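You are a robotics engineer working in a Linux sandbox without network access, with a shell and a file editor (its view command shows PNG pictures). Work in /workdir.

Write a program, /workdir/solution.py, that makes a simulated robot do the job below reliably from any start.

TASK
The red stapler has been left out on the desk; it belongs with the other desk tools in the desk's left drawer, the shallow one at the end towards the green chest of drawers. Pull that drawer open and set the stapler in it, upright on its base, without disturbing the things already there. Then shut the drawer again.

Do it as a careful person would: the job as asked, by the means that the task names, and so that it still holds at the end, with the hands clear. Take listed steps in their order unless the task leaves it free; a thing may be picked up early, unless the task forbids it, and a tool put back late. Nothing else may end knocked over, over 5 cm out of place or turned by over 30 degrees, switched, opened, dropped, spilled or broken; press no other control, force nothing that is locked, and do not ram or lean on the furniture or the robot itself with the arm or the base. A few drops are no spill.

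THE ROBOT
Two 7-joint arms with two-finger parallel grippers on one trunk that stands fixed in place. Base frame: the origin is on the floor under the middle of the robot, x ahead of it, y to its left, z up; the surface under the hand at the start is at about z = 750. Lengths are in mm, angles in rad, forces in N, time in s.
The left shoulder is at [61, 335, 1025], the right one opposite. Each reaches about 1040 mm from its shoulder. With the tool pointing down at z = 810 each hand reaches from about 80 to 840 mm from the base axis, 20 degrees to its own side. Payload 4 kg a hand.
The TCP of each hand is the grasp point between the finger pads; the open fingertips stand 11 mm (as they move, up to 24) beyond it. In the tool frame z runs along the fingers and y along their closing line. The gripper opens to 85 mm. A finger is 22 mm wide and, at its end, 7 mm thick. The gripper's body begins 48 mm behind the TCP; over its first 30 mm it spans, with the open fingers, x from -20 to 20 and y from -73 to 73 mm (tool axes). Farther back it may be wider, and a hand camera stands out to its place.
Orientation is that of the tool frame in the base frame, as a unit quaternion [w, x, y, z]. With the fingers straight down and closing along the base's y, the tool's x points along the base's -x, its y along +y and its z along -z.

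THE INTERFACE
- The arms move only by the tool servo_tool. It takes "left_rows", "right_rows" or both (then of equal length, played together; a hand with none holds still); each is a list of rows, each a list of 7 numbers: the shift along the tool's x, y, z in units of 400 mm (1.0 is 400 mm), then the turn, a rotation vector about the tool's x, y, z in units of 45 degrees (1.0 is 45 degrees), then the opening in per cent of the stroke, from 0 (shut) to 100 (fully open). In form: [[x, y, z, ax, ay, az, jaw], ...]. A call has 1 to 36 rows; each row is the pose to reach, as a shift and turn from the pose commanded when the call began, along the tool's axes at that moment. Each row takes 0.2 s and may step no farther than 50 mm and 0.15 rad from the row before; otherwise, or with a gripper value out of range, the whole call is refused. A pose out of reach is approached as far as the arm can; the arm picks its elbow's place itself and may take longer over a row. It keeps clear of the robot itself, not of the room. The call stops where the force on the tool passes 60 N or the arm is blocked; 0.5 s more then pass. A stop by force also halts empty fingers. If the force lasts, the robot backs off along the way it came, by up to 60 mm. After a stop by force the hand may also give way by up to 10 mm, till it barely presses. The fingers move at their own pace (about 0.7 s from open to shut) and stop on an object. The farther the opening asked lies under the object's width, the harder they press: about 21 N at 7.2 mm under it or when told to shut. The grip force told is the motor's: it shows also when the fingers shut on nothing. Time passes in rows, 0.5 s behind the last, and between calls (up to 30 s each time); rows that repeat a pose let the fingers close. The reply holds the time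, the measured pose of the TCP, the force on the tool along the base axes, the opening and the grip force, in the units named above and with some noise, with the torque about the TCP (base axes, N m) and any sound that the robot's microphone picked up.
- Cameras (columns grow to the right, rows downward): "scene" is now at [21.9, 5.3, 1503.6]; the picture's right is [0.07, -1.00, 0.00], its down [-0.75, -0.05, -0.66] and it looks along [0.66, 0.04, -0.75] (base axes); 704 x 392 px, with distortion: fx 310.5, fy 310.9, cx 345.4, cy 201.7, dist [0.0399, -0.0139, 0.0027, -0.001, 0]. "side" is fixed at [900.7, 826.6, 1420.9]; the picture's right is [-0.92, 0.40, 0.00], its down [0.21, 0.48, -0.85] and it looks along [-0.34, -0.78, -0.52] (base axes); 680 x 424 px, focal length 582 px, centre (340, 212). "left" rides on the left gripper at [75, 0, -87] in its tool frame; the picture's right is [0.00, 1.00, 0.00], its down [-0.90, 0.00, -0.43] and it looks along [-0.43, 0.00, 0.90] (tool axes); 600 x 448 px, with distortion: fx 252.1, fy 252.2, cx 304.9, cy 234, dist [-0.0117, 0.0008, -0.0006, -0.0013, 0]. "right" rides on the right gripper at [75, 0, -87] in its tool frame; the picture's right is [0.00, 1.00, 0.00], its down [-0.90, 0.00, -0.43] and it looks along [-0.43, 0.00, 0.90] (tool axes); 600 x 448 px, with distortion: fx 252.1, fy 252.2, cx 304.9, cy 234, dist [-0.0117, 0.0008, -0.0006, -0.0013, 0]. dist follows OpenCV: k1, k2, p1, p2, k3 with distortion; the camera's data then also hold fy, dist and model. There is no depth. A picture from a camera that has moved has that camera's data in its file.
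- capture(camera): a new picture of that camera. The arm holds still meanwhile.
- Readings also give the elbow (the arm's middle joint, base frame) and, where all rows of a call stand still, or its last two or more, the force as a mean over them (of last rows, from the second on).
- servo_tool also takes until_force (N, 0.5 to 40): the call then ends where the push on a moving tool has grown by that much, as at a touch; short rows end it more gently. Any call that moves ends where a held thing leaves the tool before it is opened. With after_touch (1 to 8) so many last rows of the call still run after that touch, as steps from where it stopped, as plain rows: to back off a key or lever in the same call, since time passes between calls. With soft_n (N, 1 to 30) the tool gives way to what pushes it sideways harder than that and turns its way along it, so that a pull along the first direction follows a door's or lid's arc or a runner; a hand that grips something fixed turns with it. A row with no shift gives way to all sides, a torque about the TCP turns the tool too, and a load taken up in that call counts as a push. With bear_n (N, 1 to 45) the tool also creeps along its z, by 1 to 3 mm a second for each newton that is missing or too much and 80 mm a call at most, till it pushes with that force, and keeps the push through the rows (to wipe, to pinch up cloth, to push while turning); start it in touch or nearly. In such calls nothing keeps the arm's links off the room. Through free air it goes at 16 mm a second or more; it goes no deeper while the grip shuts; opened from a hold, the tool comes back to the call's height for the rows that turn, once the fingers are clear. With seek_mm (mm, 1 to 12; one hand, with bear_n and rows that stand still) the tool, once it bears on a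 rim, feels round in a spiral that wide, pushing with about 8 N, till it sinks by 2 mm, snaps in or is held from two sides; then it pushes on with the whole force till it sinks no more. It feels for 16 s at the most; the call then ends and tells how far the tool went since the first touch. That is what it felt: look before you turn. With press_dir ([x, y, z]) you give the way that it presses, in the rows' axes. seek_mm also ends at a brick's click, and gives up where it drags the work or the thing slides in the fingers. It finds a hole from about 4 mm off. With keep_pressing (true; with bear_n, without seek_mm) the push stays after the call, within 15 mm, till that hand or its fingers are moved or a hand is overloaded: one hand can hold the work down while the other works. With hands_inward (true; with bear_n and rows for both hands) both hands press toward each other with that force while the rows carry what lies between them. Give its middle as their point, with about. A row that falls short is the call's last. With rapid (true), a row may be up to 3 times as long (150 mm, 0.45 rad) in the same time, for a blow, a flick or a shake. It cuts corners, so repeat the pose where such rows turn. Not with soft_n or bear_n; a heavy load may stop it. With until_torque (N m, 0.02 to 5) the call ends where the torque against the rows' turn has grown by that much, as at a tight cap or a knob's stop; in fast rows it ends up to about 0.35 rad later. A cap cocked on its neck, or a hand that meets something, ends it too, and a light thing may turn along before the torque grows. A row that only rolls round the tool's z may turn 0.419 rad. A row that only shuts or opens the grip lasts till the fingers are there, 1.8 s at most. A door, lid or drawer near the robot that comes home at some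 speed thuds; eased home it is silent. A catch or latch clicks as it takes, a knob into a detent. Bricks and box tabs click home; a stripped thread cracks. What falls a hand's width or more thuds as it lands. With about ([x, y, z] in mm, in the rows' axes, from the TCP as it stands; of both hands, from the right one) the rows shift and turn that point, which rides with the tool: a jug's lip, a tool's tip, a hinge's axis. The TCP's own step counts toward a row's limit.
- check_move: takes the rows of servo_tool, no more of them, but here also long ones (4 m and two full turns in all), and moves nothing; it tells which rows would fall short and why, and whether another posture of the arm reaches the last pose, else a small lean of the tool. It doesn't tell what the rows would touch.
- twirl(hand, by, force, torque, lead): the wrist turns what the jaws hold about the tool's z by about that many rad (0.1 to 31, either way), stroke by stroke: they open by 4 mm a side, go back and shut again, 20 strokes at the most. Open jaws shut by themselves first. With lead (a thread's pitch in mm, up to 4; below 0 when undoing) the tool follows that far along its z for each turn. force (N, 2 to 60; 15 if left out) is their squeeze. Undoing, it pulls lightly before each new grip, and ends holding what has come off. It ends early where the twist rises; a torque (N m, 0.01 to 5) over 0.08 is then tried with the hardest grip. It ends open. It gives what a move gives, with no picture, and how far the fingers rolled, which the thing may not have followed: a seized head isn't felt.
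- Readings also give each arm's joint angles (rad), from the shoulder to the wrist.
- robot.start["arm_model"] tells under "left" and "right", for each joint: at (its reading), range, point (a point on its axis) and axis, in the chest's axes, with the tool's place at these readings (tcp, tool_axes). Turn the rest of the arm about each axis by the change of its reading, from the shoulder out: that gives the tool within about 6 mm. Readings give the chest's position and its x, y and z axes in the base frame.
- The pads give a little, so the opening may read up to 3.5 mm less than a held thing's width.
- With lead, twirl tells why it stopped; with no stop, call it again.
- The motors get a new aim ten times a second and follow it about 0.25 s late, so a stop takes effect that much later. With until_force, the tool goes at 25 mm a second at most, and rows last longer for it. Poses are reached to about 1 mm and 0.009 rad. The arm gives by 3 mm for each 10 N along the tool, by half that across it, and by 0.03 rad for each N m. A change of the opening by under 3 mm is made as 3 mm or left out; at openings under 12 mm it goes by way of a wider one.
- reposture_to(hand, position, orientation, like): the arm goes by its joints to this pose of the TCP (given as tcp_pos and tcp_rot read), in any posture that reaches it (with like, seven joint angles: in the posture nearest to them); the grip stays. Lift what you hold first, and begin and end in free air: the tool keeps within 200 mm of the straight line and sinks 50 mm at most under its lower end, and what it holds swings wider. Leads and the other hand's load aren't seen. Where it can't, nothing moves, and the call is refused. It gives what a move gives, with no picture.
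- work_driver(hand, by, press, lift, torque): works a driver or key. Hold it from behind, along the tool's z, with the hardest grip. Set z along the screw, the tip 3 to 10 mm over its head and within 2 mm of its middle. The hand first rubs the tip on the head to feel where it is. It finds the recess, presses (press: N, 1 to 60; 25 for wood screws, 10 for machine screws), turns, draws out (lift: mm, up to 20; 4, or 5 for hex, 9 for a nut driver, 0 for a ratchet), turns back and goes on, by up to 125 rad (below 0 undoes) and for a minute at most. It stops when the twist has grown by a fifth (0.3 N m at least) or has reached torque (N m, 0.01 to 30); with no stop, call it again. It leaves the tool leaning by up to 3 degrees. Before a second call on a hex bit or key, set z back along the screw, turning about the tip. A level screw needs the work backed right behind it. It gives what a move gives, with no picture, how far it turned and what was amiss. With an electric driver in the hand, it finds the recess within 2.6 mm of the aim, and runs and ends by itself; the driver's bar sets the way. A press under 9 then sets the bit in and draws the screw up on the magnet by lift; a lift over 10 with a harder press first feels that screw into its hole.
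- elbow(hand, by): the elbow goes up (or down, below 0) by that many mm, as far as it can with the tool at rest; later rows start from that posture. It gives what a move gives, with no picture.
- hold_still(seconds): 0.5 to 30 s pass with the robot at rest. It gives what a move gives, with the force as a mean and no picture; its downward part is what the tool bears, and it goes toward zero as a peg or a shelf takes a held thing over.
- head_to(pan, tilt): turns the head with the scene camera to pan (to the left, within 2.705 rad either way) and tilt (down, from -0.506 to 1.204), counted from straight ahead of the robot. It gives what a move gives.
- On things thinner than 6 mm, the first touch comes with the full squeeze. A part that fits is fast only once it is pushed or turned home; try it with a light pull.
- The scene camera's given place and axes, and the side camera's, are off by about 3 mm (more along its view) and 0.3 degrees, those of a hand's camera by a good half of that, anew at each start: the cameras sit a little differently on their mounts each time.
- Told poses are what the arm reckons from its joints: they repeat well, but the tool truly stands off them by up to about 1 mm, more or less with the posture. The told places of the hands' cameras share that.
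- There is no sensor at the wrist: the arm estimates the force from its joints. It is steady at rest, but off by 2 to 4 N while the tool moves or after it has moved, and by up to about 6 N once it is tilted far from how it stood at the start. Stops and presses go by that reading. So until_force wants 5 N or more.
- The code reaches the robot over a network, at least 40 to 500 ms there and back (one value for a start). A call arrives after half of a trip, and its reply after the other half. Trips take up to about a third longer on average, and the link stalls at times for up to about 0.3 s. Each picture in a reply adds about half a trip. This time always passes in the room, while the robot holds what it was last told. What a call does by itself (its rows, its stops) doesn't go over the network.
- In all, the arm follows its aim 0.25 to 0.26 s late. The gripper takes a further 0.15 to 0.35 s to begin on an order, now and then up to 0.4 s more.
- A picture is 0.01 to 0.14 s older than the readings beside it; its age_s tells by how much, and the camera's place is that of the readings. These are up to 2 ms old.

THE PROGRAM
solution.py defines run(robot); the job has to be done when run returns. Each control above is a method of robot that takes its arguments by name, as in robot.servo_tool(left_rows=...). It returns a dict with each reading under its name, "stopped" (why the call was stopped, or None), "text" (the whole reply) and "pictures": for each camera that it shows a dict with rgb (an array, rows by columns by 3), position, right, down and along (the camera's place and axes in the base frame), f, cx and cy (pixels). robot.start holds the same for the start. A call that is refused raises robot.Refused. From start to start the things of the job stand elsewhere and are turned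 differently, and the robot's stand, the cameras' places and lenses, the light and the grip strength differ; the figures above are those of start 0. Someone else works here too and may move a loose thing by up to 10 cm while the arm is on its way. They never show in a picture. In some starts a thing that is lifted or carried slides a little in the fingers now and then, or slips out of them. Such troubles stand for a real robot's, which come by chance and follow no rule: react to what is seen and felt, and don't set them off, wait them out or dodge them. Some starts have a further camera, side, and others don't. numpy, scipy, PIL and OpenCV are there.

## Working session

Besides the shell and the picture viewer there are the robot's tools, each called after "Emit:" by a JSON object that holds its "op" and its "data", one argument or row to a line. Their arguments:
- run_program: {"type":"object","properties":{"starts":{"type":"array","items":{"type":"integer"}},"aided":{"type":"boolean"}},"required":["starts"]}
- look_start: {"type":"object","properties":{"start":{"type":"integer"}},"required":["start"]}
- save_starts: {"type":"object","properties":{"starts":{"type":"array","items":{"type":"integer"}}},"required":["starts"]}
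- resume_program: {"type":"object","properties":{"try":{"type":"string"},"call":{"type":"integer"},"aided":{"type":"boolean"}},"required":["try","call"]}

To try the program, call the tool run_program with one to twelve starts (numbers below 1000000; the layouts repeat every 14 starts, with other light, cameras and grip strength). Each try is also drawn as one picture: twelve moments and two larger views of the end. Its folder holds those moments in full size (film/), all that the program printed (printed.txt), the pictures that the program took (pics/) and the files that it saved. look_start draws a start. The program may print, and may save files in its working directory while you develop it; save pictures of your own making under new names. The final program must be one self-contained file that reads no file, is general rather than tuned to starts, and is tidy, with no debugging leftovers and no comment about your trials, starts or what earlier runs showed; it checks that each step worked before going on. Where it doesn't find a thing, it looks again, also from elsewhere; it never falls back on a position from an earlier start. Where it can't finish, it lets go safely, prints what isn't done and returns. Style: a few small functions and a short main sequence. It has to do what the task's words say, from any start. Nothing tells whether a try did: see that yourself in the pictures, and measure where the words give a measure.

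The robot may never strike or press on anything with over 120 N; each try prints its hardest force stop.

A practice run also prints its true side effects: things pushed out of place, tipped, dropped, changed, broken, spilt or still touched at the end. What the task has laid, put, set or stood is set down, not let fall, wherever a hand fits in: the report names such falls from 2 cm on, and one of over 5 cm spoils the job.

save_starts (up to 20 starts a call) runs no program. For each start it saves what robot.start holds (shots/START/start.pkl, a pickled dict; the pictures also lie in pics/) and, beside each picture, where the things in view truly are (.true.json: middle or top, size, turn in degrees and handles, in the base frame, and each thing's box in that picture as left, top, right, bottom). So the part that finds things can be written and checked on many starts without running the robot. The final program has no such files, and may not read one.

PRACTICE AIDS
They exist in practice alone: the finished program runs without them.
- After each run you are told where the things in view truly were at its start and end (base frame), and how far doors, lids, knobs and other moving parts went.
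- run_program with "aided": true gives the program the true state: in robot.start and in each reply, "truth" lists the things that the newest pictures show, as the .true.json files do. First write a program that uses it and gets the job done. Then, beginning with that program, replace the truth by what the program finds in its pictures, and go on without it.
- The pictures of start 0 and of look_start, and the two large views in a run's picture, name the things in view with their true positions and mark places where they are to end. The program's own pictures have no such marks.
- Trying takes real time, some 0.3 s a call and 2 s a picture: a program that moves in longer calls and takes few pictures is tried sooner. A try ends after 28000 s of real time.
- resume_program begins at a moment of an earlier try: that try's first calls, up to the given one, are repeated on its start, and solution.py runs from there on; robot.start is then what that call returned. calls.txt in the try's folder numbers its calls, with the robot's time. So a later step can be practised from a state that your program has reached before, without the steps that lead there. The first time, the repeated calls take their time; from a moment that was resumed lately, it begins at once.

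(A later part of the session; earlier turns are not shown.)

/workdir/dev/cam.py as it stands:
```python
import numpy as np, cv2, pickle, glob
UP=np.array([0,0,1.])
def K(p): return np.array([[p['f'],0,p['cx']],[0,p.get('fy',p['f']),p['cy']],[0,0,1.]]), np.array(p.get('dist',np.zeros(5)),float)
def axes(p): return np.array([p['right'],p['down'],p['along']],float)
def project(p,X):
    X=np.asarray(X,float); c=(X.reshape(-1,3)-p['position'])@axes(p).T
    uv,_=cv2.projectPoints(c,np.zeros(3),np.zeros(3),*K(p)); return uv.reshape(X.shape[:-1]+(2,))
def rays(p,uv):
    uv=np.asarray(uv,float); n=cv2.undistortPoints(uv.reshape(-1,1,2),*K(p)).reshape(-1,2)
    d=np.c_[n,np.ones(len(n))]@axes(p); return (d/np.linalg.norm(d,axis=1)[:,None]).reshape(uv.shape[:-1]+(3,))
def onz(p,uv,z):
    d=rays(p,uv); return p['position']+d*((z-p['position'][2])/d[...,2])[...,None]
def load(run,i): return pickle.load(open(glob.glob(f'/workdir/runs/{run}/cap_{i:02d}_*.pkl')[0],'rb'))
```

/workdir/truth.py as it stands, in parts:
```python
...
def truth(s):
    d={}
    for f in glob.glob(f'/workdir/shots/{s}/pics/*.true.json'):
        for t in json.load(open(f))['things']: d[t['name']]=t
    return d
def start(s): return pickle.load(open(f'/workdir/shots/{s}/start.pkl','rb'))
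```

Emit:
{"op": "run_program", "data": {
  "starts": [1,12],
  "aided": true
}}

```text
start 1: the program ran to its end; ended at 51 s after 24 calls; force stops 0; side effects: desk left drawer is still touched; picture: runs/004_start1/film.png
truly, at the start (base frame, mm): desk left drawer middle [964.0, -246.0, 633.0], slid to 0.0 (shut 0.0, open 380.0); stapler middle [784.0, -199.0, 766.0], turned -148.0 degrees; stapler arm middle [783.0, -199.0, 791.0], turned to -0.0 degrees (shut 0.0, open 9.0)
truly, at the end (base frame, mm): desk left drawer middle [750.0, -33.0, 633.0], slid to 301.4 (shut 0.0, open 380.0); stapler middle [784.0, -199.0, 766.0], turned -148.0 degrees; desk left drawer top [794.0, -76.0, 607.0], turned -135.0 degrees; marker pen middle [634.0, 5.0, 615.0], turned -37.0 degrees; eraser middle [730.0, 86.0, 613.0], turned -115.0 degrees; marker pen cap middle [605.0, -33.0, 615.0], turned -37.0 degrees; highlighter middle [670.0, -45.0, 615.0], turned -50.0 degrees; highlighter cap middle [633.0, -76.0, 615.0], turned -50.0 degrees; stapler arm middle [783.0, -199.0, 791.0], turned to -0.0 degrees (shut 0.0, open 9.0); crayon middle [794.0, 8.0, 611.0], turned -65.0 degrees; crayon middle [786.0, -56.0, 611.0], turned -50.0 degrees; crayon middle [765.0, -105.0, 611.0], turned -35.0 degrees; notebook cover middle [892.0, 135.0, 619.0], turned to -0.0 degrees (shut 0.0, open 175.0); notebook middle [892.0, 135.0, 612.0], turned -132.0 degrees; hole punch lever middle [701.0, -268.0, 665.0], turned to -0.0 degrees (shut 0.0, open 16.0); hole punch middle [709.0, -275.0, 626.0], turned -135.0 degrees
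truly, parts that move: desk left drawer slides from 0 (shut) to 380 (open) mm: 0 at the start, 0 to 301.4 on the way, 301.4 at the end; stapler arm turns from 0 (shut) to 9 (open) degrees: -0 at the start, -0 to -0 on the way, -0 at the end; notebook cover turns from 0 (shut) to 175 (open) degrees: -0 at the start, -0 to -0 on the way, -0 at the end; hole punch lever turns from 0 (shut) to 16 (open) degrees: -0 at the start, -0 to -0 on the way, -0 at the end
rep left [ 400.  470. 1050.] [-0.48  0.16 -0.11  1.68  0.02  1.31  0.37] [-0.447, 0.157, -0.065, 1.676, 0.01, 1.312, 0.382] 7.1 None
rep right [ 400. -470. 1050.] [-0.48  0.16 -0.11  1.68  0.02  1.31  0.37] [-0.508, 0.162, -0.136, 1.67, 0.024, 1.314, 0.365] 14.1 None
rep left [682.  36. 715.] [ 0.07  1.42 -0.17  1.73  0.66 -1.26  0.14] [0.049, 1.424, -0.19, 1.728, 0.668, -1.248, 0.159] 26.8 None
move left [760. -42. 670.] err [ 0.4  0.7 -0.3] 0.005 stop None F [-0.7, 0.7, 4.6] w 64.3 q [0.169, 1.592, -0.239, 1.285, 0.635, -1.042, 0.038] t 28.9 []
move left [804. -86. 655.] err [-0.4  0.1  0.4] 0.006 stop None F [-0.5, 1.1, 4.8] w 64.3 q [0.243, 1.681, -0.25, 0.99, 0.67, -0.874, -0.082] t 32.9 []
grip left 35.2 33.0 [1.6, 3.0, 4.7] None
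move left [760. -42. 655.] err [ 1.8 -1.2  0.5] 0.003 stop None F [7.0, -1.9, 5.1] w 35.2 q [0.175, 1.63, -0.237, 1.237, 0.648, -1.042, 0.031] t 36.7 []
move left [590. 128. 655.] err [ 2.3 -1.8  4.8] 0.015 stop None F [6.7, -3.6, 6.2] w 35.2 q [0.079, 1.171, -0.058, 2.0, 0.621, -0.789, 0.089] t 41.5 []
rep right [ 725. -210. 1020.] [ 0.17  0.48 -0.01  1.55 -0.    0.41  0.01] [0.161, 0.483, -0.023, 1.548, 0.026, 0.412, -0.014] 46.6 None
rep right [632. -56. 885.] [ 0.96  0.93  0.68  1.17 -0.12  1.06 -1.27] [0.955, 0.925, 0.667, 1.166, -0.11, 1.059, -1.278] 51.3 None
OPEN {'name': 'desk left drawer', 'top': [794.0, -76.0, 607.0], 'size': [649.0, 444.0], 'yaw': -135.0}
IN eraser 119 69 [62.0, 22.0, 12.0] -115.0
IN highlighter 169 -66 [17.0, 17.0, 119.0] -50.0
IN highlighter cap 165 -114 [17.0, 17.0, 41.0] -50.0
IN crayon 279 -41 [92.0, 8.0, 8.0] -35.0
IN notebook 199 218 [148.0, 210.0, 11.0] -132.0
IN hole punch 359 -201 [115.0, 105.0, 38.0] -135.0
IN marker pen 108 -56 [17.0, 17.0, 119.0] -37.0
IN marker pen cap 115 -103 [17.0, 17.0, 41.0] -37.0

start 12: the program ran to its end; ended at 50 s after 24 calls; force stops 0; side effects: desk left drawer is still touched; picture: runs/004_start12/film.png
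truly, at the start (base frame, mm): desk left drawer middle [955.0, 157.0, 633.0], slid to 0.0 (shut 0.0, open 380.0); stapler middle [830.0, -215.0, 766.0], turned -11.0 degrees
truly, at the end (base frame, mm): desk left drawer middle [652.0, 157.0, 633.0], slid to 302.8 (shut 0.0, open 380.0); stapler middle [830.0, -215.0, 766.0], turned -11.0 degrees; desk left drawer top [714.0, 157.0, 607.0], turned -90.0 degrees; marker pen middle [544.0, 102.0, 615.0], turned 8.0 degrees; eraser middle [554.0, 226.0, 613.0], turned -70.0 degrees; marker pen cap middle [550.0, 54.0, 615.0], turned 8.0 degrees; highlighter middle [605.0, 92.0, 615.0], turned -5.0 degrees; highlighter cap middle [601.0, 44.0, 615.0], turned -5.0 degrees; crayon middle [654.0, 216.0, 611.0], turned -20.0 degrees; crayon middle [694.0, 166.0, 611.0], turned -5.0 degrees; crayon middle [714.0, 116.0, 611.0], turned 10.0 degrees; notebook cover middle [634.0, 376.0, 619.0], turned to -0.0 degrees (shut 0.0, open 175.0); notebook middle [634.0, 376.0, 612.0], turned -87.0 degrees; hole punch lever middle [784.0, -44.0, 665.0], turned to -0.0 degrees (shut 0.0, open 16.0); hole punch middle [794.0, -44.0, 626.0], turned -90.0 degrees; stapler arm middle [831.0, -215.0, 791.0], turned to -0.0 degrees (shut 0.0, open 9.0)
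truly, parts that move: desk left drawer slides from 0 (shut) to 380 (open) mm: 0 at the start, 0 to 302.8 on the way, 302.8 at the end; stapler arm turns from 0 (shut) to 9 (open) degrees: -0 at the start, -0 to -0 on the way, -0 at the end; notebook cover turns from 0 (shut) to 175 (open) degrees: -0 at the start, -0 to -0 on the way, -0 at the end; hole punch lever turns from 0 (shut) to 16 (open) degrees: -0 at the start, -0 to -0 on the way, -0 at the end
rep left [ 400.  470. 1050.] [-0.48  0.16 -0.11  1.68  0.02  1.31  0.37] [-0.538, 0.159, -0.169, 1.676, 0.03, 1.309, 0.363] 6.8 None
rep right [ 400. -470. 1050.] [-0.48  0.16 -0.11  1.68  0.02  1.31  0.37] [-0.457, 0.157, -0.072, 1.676, 0.009, 1.311, 0.386] 13.6 None
rep left [556. 157. 715.] [ 1.    1.54  0.27  2.17 -0.82 -1.51 -0.62] [1.0, 1.541, 0.272, 2.175, -0.826, -1.506, -0.618] 27.8 None
move left [666. 157. 670.] err [ 0.5 -0.6 -0.2] 0.008 stop None F [-2.4, 1.8, 0.0] w 64.4 q [0.857, 1.616, 0.389, 1.827, -0.709, -1.335, -0.492] t 29.1 []
move left [729. 157. 655.] err [-0.2  1.3  0. ] 0.006 stop None F [-2.4, 2.9, 0.2] w 64.4 q [0.775, 1.635, 0.431, 1.635, -0.665, -1.204, -0.426] t 32.5 []
grip left 35.2 21.6 [-1.4, 2.1, 0.6] None
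move left [666. 157. 655.] err [2.3 0.3 0.7] 0.006 stop None F [6.8, 2.2, -0.1] w 35.2 q [0.855, 1.648, 0.386, 1.787, -0.726, -1.325, -0.494] t 36.8 []
move left [426. 157. 655.] err [1.6 0.4 4.4] 0.018 stop None F [6.7, 0.4, 7.9] w 35.6 q [0.972, 1.318, 0.119, 2.447, -0.565, -1.194, -0.602] t 41.6 []
rep right [ 771. -224. 1020.] [ 0.13  0.58 -0.01  1.39 -0.    0.48  0.01] [0.126, 0.579, -0.033, 1.381, 0.033, 0.489, -0.017] 46.6 None
rep right [586.  57. 885.] [ 1.01  0.77  0.44  1.39 -0.02  0.69 -0.73] [1.005, 0.771, 0.419, 1.396, 0.007, 0.689, -0.747] 49.9 None
OPEN {'name': 'desk left drawer', 'top': [714.0, 157.0, 607.0], 'size': [649.0, 444.0], 'yaw': -90.0}
IN eraser 118 69 [62.0, 22.0, 12.0] -70.0
IN highlighter 169 -65 [17.0, 17.0, 119.0] -5.0
IN highlighter cap 165 -113 [17.0, 17.0, 41.0] -5.0
IN crayon 278 -41 [92.0, 8.0, 8.0] 10.0
IN notebook 198 219 [148.0, 210.0, 11.0] -87.0
IN hole punch 358 -201 [115.0, 105.0, 38.0] -90.0
IN marker pen 108 -55 [17.0, 17.0, 119.0] 8.0
IN marker pen cap 114 -103 [17.0, 17.0, 41.0] 8.0
```

```bash
ls /workdir/runs
```

```text
002_start0
003_start0
004_start1
004_start12
```

```bash
cd /workdir/dev; cat > sheet.py <<'E'
import sys; from cam import *
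def sheet(ims,cols,out='/workdir/pics/a.png',size=None):
    if size: ims=[cv2.resize(i,size,interpolation=cv2.INTER_AREA) for i in ims]
    H=max(i.shape[0] for i in ims);W=max(i.shape[1] for i in ims)
    o=np.zeros((H*-(-len(ims)//cols),W*cols,3),np.uint8)
    for n,i in enumerate(ims):
        if i.ndim==2: i=np.dstack([i]*3)
        o[n//cols*H:n//cols*H+i.shape[0],n%cols*W:n%cols*W+i.shape[1]]=i[...,::-1]
    cv2.imwrite(out,o)
if __name__=='__main__':
    sheet([load(sys.argv[1],int(i))['pic']['rgb'] for i in sys.argv[2:]],3)
E
python3 sheet.py 004_start1 0 1 3 4 5 6 7 8 9
```

```text
(no output)
```

View /workdir/pics/a.png

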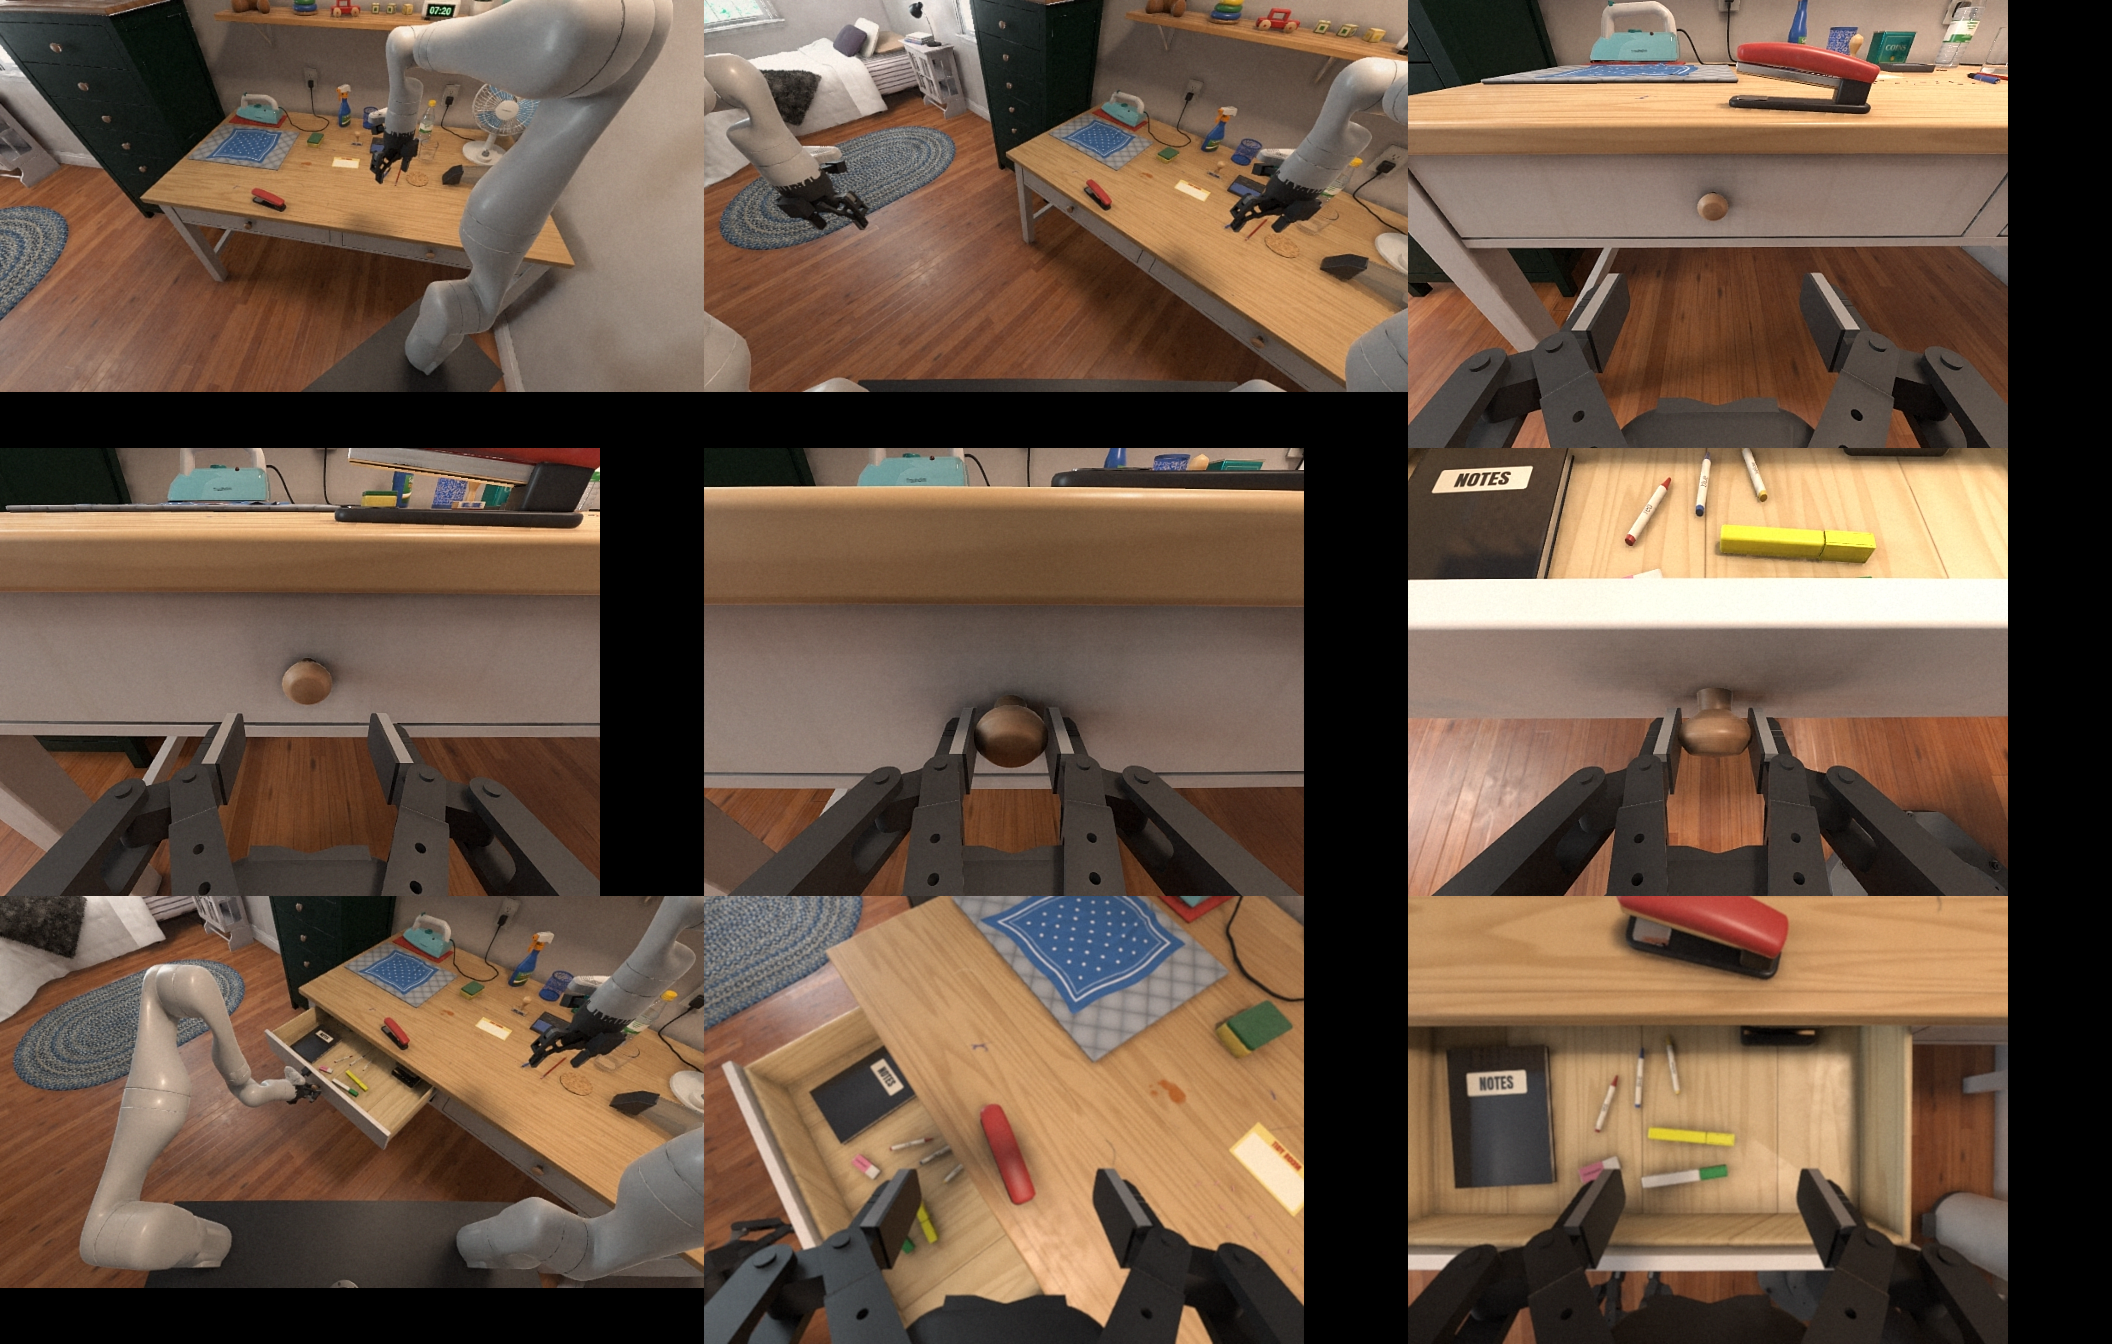

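Emit:
{"op": "save_starts", "data": {
  "starts": [20,21,22,23,24,25,26,27,28,29,30,31,32,33,34,35,36,37,38,39]
}}

```text
shots/20: start.pkl, pics/000_scene.true.json, pics/000_right.true.json, pics/000_left.true.json, pics/000_side.true.json
shots/21: start.pkl, pics/000_scene.true.json, pics/000_right.true.json, pics/000_left.true.json, pics/000_side.true.json
shots/22: start.pkl, pics/000_scene.true.json, pics/000_right.true.json, pics/000_left.true.json, pics/000_side.true.json
shots/23: start.pkl, pics/000_scene.true.json, pics/000_right.true.json, pics/000_left.true.json, pics/000_side.true.json
shots/24: start.pkl, pics/000_scene.true.json, pics/000_right.true.json, pics/000_left.true.json, pics/000_side.true.json
shots/25: start.pkl, pics/000_scene.true.json, pics/000_right.true.json, pics/000_left.true.json, pics/000_side.true.json
shots/26: start.pkl, pics/000_scene.true.json, pics/000_right.true.json, pics/000_left.true.json, pics/000_side.true.json
shots/27: start.pkl, pics/000_scene.true.json, pics/000_right.true.json, pics/000_left.true.json, pics/000_side.true.json
shots/28: start.pkl, pics/000_scene.true.json, pics/000_right.true.json, pics/000_left.true.json, pics/000_side.true.json
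shots/29: start.pkl, pics/000_scene.true.json, pics/000_right.true.json, pics/000_left.true.json, pics/000_side.true.json
shots/30: start.pkl, pics/000_scene.true.json, pics/000_right.true.json, pics/000_left.true.json, pics/000_side.true.json
shots/31: start.pkl, pics/000_scene.true.json, pics/000_right.true.json, pics/000_left.true.json, pics/000_side.true.json
shots/32: start.pkl, pics/000_scene.true.json, pics/000_right.true.json, pics/000_left.true.json, pics/000_side.true.json
shots/33: start.pkl, pics/000_scene.true.json, pics/000_right.true.json, pics/000_left.true.json, pics/000_side.true.json
shots/34: start.pkl, pics/000_scene.true.json, pics/000_right.true.json, pics/000_left.true.json, pics/000_side.true.json
shots/35: start.pkl, pics/000_scene.true.json, pics/000_right.true.json, pics/000_left.true.json, pics/000_side.true.json
shots/36: start.pkl, pics/000_scene.true.json, pics/000_right.true.json, pics/000_left.true.json, pics/000_side.true.json
shots/37: start.pkl, pics/000_scene.true.json, pics/000_right.true.json, pics/000_left.true.json, pics/000_side.true.json
shots/38: start.pkl, pics/000_scene.true.json, pics/000_right.true.json, pics/000_left.true.json, pics/000_side.true.json
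shots/39: start.pkl, pics/000_scene.true.json, pics/000_right.true.json, pics/000_left.true.json, pics/000_side.true.json
```

```bash
cd /workdir/dev; cat > v1.py <<'E'
import sys; sys.path.insert(0,'..')
from cam import *; from truth import *; from sheet import sheet
def logs(p): return np.log(cv2.GaussianBlur(p['rgb'].astype(np.float32),(0,0),.7)+12)
def samp(p,img,X):
    uv=project(p,X).astype(np.float32); return cv2.remap(img,uv[...,0],uv[...,1],cv2.INTER_LINEAR,borderValue=np.nan)
for s in range(0,40):
    p=start(s)['pictures']['scene']; t=truth(s); L=logs(p)
    d=t['desk left drawer']; k=np.array(d['handles'][0]); out=np.array(d['axis']); out/=np.linalg.norm(out); left=np.cross(out,UP)
    def med(i,z,ls=np.arange(-400,400,10.)):
        X=(k-out*i+left*ls[:,None]+UP*(z-655))[None]; v=np.nanmedian(samp(p,L,X)[0],0); return '%.2f %.2f %.2f'%(v[1],v[0]-v[1],v[1]-v[2])
    v=samp(p,L,np.array([[t['stapler']['centre']]])+[0,0,35])[0,0]
    print(s,'top',med(40,750),'| edge',med(-10,736),'| front',med(21,650),'| floor',med(-200,0),'| red %.2f %.2f %.2f'%(v[1],v[0]-v[1],v[1]-v[2]))
E
python3 v1.py 2>/dev/null
```

```text
0 top 5.00 0.29 0.39 | edge 4.27 0.28 0.30 | front 4.47 0.13 0.06 | floor 4.40 0.43 0.31 | red 4.40 0.90 0.15
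1 top 4.90 0.28 0.40 | edge 4.33 0.29 0.33 | front 4.54 0.14 0.09 | floor 4.35 0.43 0.33 | red 4.29 0.89 0.15
2 top 5.07 0.28 0.40 | edge 4.43 0.33 0.31 | front 4.59 0.23 0.14 | floor 4.82 0.55 0.50 | red 4.35 0.95 0.18
3 top 5.04 0.24 0.41 | edge 4.14 0.30 0.34 | front 4.33 0.17 0.12 | floor 4.29 0.44 0.41 | red 4.48 0.84 0.14
4 top 5.06 0.26 0.38 | edge 4.33 0.32 0.42 | front 4.45 0.16 0.10 | floor 4.36 0.43 0.34 | red 4.41 0.86 0.13
5 top 5.07 0.27 0.39 | edge 4.34 0.29 0.33 | front 4.56 0.14 0.10 | floor 4.43 0.45 0.39 | red 4.51 0.86 0.15
6 top 4.94 0.20 0.37 | edge 4.50 0.20 0.25 | front 4.65 0.09 0.09 | floor 4.43 0.38 0.33 | red 4.22 0.83 0.10
7 top 5.02 0.32 0.44 | edge 4.29 0.40 0.48 | front 4.44 0.24 0.18 | floor 4.45 0.54 0.46 | red 3.68 0.38 0.14
8 top 4.84 0.28 0.38 | edge 4.06 0.32 0.32 | front 4.25 0.20 0.11 | floor 4.13 0.53 0.37 | red 4.24 0.86 0.13
9 top 5.28 0.20 0.26 | edge 4.36 0.31 0.25 | front 4.55 0.19 0.07 | floor 4.51 0.48 0.32 | red 4.87 0.65 0.04
10 top 4.91 0.29 0.40 | edge 4.15 0.36 0.44 | front 4.34 0.19 0.13 | floor 4.15 0.49 0.37 | red 4.24 0.94 0.18
11 top 4.94 0.26 0.38 | edge 4.17 0.26 0.21 | front 4.26 0.20 0.13 | floor 4.24 0.47 0.38 | red 4.57 0.68 0.10
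12 top 5.21 0.29 0.39 | edge 4.42 0.33 0.34 | front 4.63 0.20 0.11 | floor 4.70 0.46 0.40 | red 3.30 0.17 0.05
13 top 4.92 0.27 0.40 | edge 4.24 0.25 0.26 | front 4.43 0.15 0.10 | floor 4.36 0.45 0.37 | red 4.21 0.92 0.16
14 top 5.01 0.23 0.39 | edge 4.16 0.30 0.36 | front 4.36 0.17 0.13 | floor 4.36 0.40 0.35 | red 3.21 0.56 0.23
15 top 4.92 0.31 0.37 | edge 4.47 0.29 0.30 | front 4.67 0.16 0.08 | floor 4.36 0.46 0.36 | red 4.24 0.94 0.13
16 top 5.05 0.29 0.40 | edge 4.43 0.30 0.36 | front 4.61 0.15 0.07 | floor 4.56 0.46 0.35 | red 4.44 0.93 0.17
17 top 5.18 0.22 0.47 | edge 4.50 0.25 0.33 | front 4.67 0.15 0.19 | floor 4.61 0.44 0.42 | red 4.61 0.84 0.24
18 top 5.01 0.28 0.35 | edge 4.45 0.33 0.36 | front 4.66 0.17 0.09 | floor 4.42 0.45 0.33 | red 4.33 0.91 0.11
19 top 4.90 0.23 0.33 | edge 4.48 0.23 0.31 | front 4.70 0.08 0.05 | floor 4.39 0.41 0.33 | red 4.23 0.85 0.11
20 top 4.99 0.26 0.40 | edge 4.17 0.33 0.42 | front 4.35 0.18 0.15 | floor 4.39 0.43 0.40 | red 4.32 0.87 0.17
21 top 5.03 0.28 0.36 | edge 4.61 0.27 0.25 | front 4.79 0.17 0.12 | floor 4.51 0.47 0.32 | red 4.40 0.90 0.10
22 top 5.03 0.30 0.41 | edge 4.35 0.32 0.36 | front 4.54 0.15 0.08 | floor 4.43 0.47 0.36 | red 4.43 0.87 0.24
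23 top 5.07 0.26 0.36 | edge 4.31 0.33 0.37 | front 4.49 0.17 0.08 | floor 4.43 0.48 0.36 | red 4.55 0.86 0.13
24 top 5.02 0.30 0.37 | edge 4.25 0.39 0.41 | front 4.44 0.23 0.12 | floor 4.34 0.49 0.35 | red 4.41 0.93 0.13
25 top 5.02 0.25 0.37 | edge 4.58 0.25 0.33 | front 4.75 0.08 0.03 | floor 4.73 0.51 0.43 | red 4.36 0.88 0.11
26 top 5.21 0.29 0.40 | edge 4.44 0.29 0.28 | front 4.63 0.17 0.09 | floor 4.64 0.47 0.40 | red 4.61 0.87 0.15
27 top 4.94 0.27 0.41 | edge 4.29 0.26 0.30 | front 4.47 0.15 0.11 | floor 4.38 0.44 0.37 | red 4.30 0.90 0.17
28 top 5.01 0.27 0.39 | edge 4.55 0.26 0.30 | front 4.74 0.13 0.12 | floor 4.58 0.45 0.37 | red 4.38 0.66 0.12
29 top 5.00 0.23 0.40 | edge 4.19 0.23 0.23 | front 4.32 0.16 0.14 | floor 4.24 0.43 0.41 | red 4.39 0.83 0.14
30 top 5.10 0.26 0.43 | edge 4.42 0.35 0.49 | front 4.55 0.18 0.14 | floor 4.42 0.44 0.39 | red 4.39 0.93 0.18
31 top 5.08 0.32 0.43 | edge 4.34 0.38 0.40 | front 4.54 0.25 0.16 | floor 4.43 0.57 0.42 | red 4.61 0.87 0.17
32 top 4.96 0.27 0.36 | edge 4.45 0.20 0.17 | front 4.57 0.11 0.05 | floor 4.36 0.43 0.29 | red 4.23 0.92 0.08
33 top 5.06 0.29 0.43 | edge 4.35 0.28 0.28 | front 4.50 0.19 0.13 | floor 4.38 0.47 0.40 | red 4.47 0.89 0.17
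34 top 5.08 0.33 0.39 | edge 4.26 0.36 0.35 | front 4.46 0.23 0.11 | floor 4.48 0.47 0.40 | red 4.44 0.95 0.18
35 top 4.96 0.28 0.37 | edge 4.46 0.20 0.21 | front 4.67 0.08 0.01 | floor 4.40 0.41 0.32 | red 4.30 0.90 0.08
36 top 4.82 0.31 0.37 | edge 4.40 0.25 0.25 | front 4.58 0.13 0.08 | floor 4.27 0.46 0.36 | red 4.20 0.85 0.15
37 top 4.88 0.28 0.41 | edge 4.13 0.30 0.34 | front 4.36 0.16 0.12 | floor 4.33 0.45 0.38 | red 4.33 0.83 0.14
38 top 5.06 0.27 0.39 | edge 4.35 0.30 0.35 | front 4.56 0.16 0.09 | floor 4.46 0.44 0.35 | red 4.42 0.90 0.14
39 top 5.21 0.33 0.39 | edge 4.87 0.36 0.43 | front 4.97 0.19 0.12 | floor 4.51 0.52 0.40 | red 4.72 0.76 0.25
```

```bash
cd /workdir/dev; python3 -c "
from cam import *; from sheet import sheet
c=np.array([784,-199,750.]); a=np.radians(-148); u=np.array([np.cos(a),np.sin(a),0]); w=np.cross(UP,u)
def rect(p,o,e1,e2,n1,n2,s=5):
    g=o+np.arange(-n1,n1,1/s)[None,:,None]*e1+np.arange(n2[1],n2[0],-1/s)[:,None,None]*e2
    uv=project(p,g).astype(np.float32); im=cv2.remap(p['rgb'],uv[...,0],uv[...,1],cv2.INTER_CUBIC)
    for i in range(0,im.shape[1],10*s): im[:,i]=im[:,i]//2+[0,100,0]
    for i in range(0,im.shape[0],10*s): im[i]=im[i]//2+[0,100,0]
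    return im
sheet([rect(load('004_start1',3)['pic'],c,u,UP,90,(-10,80)),rect(load('004_start1',8)['pic'],c+UP*50,u,w,90,(-40,50))],2)
"

```

```text
(no output)
```

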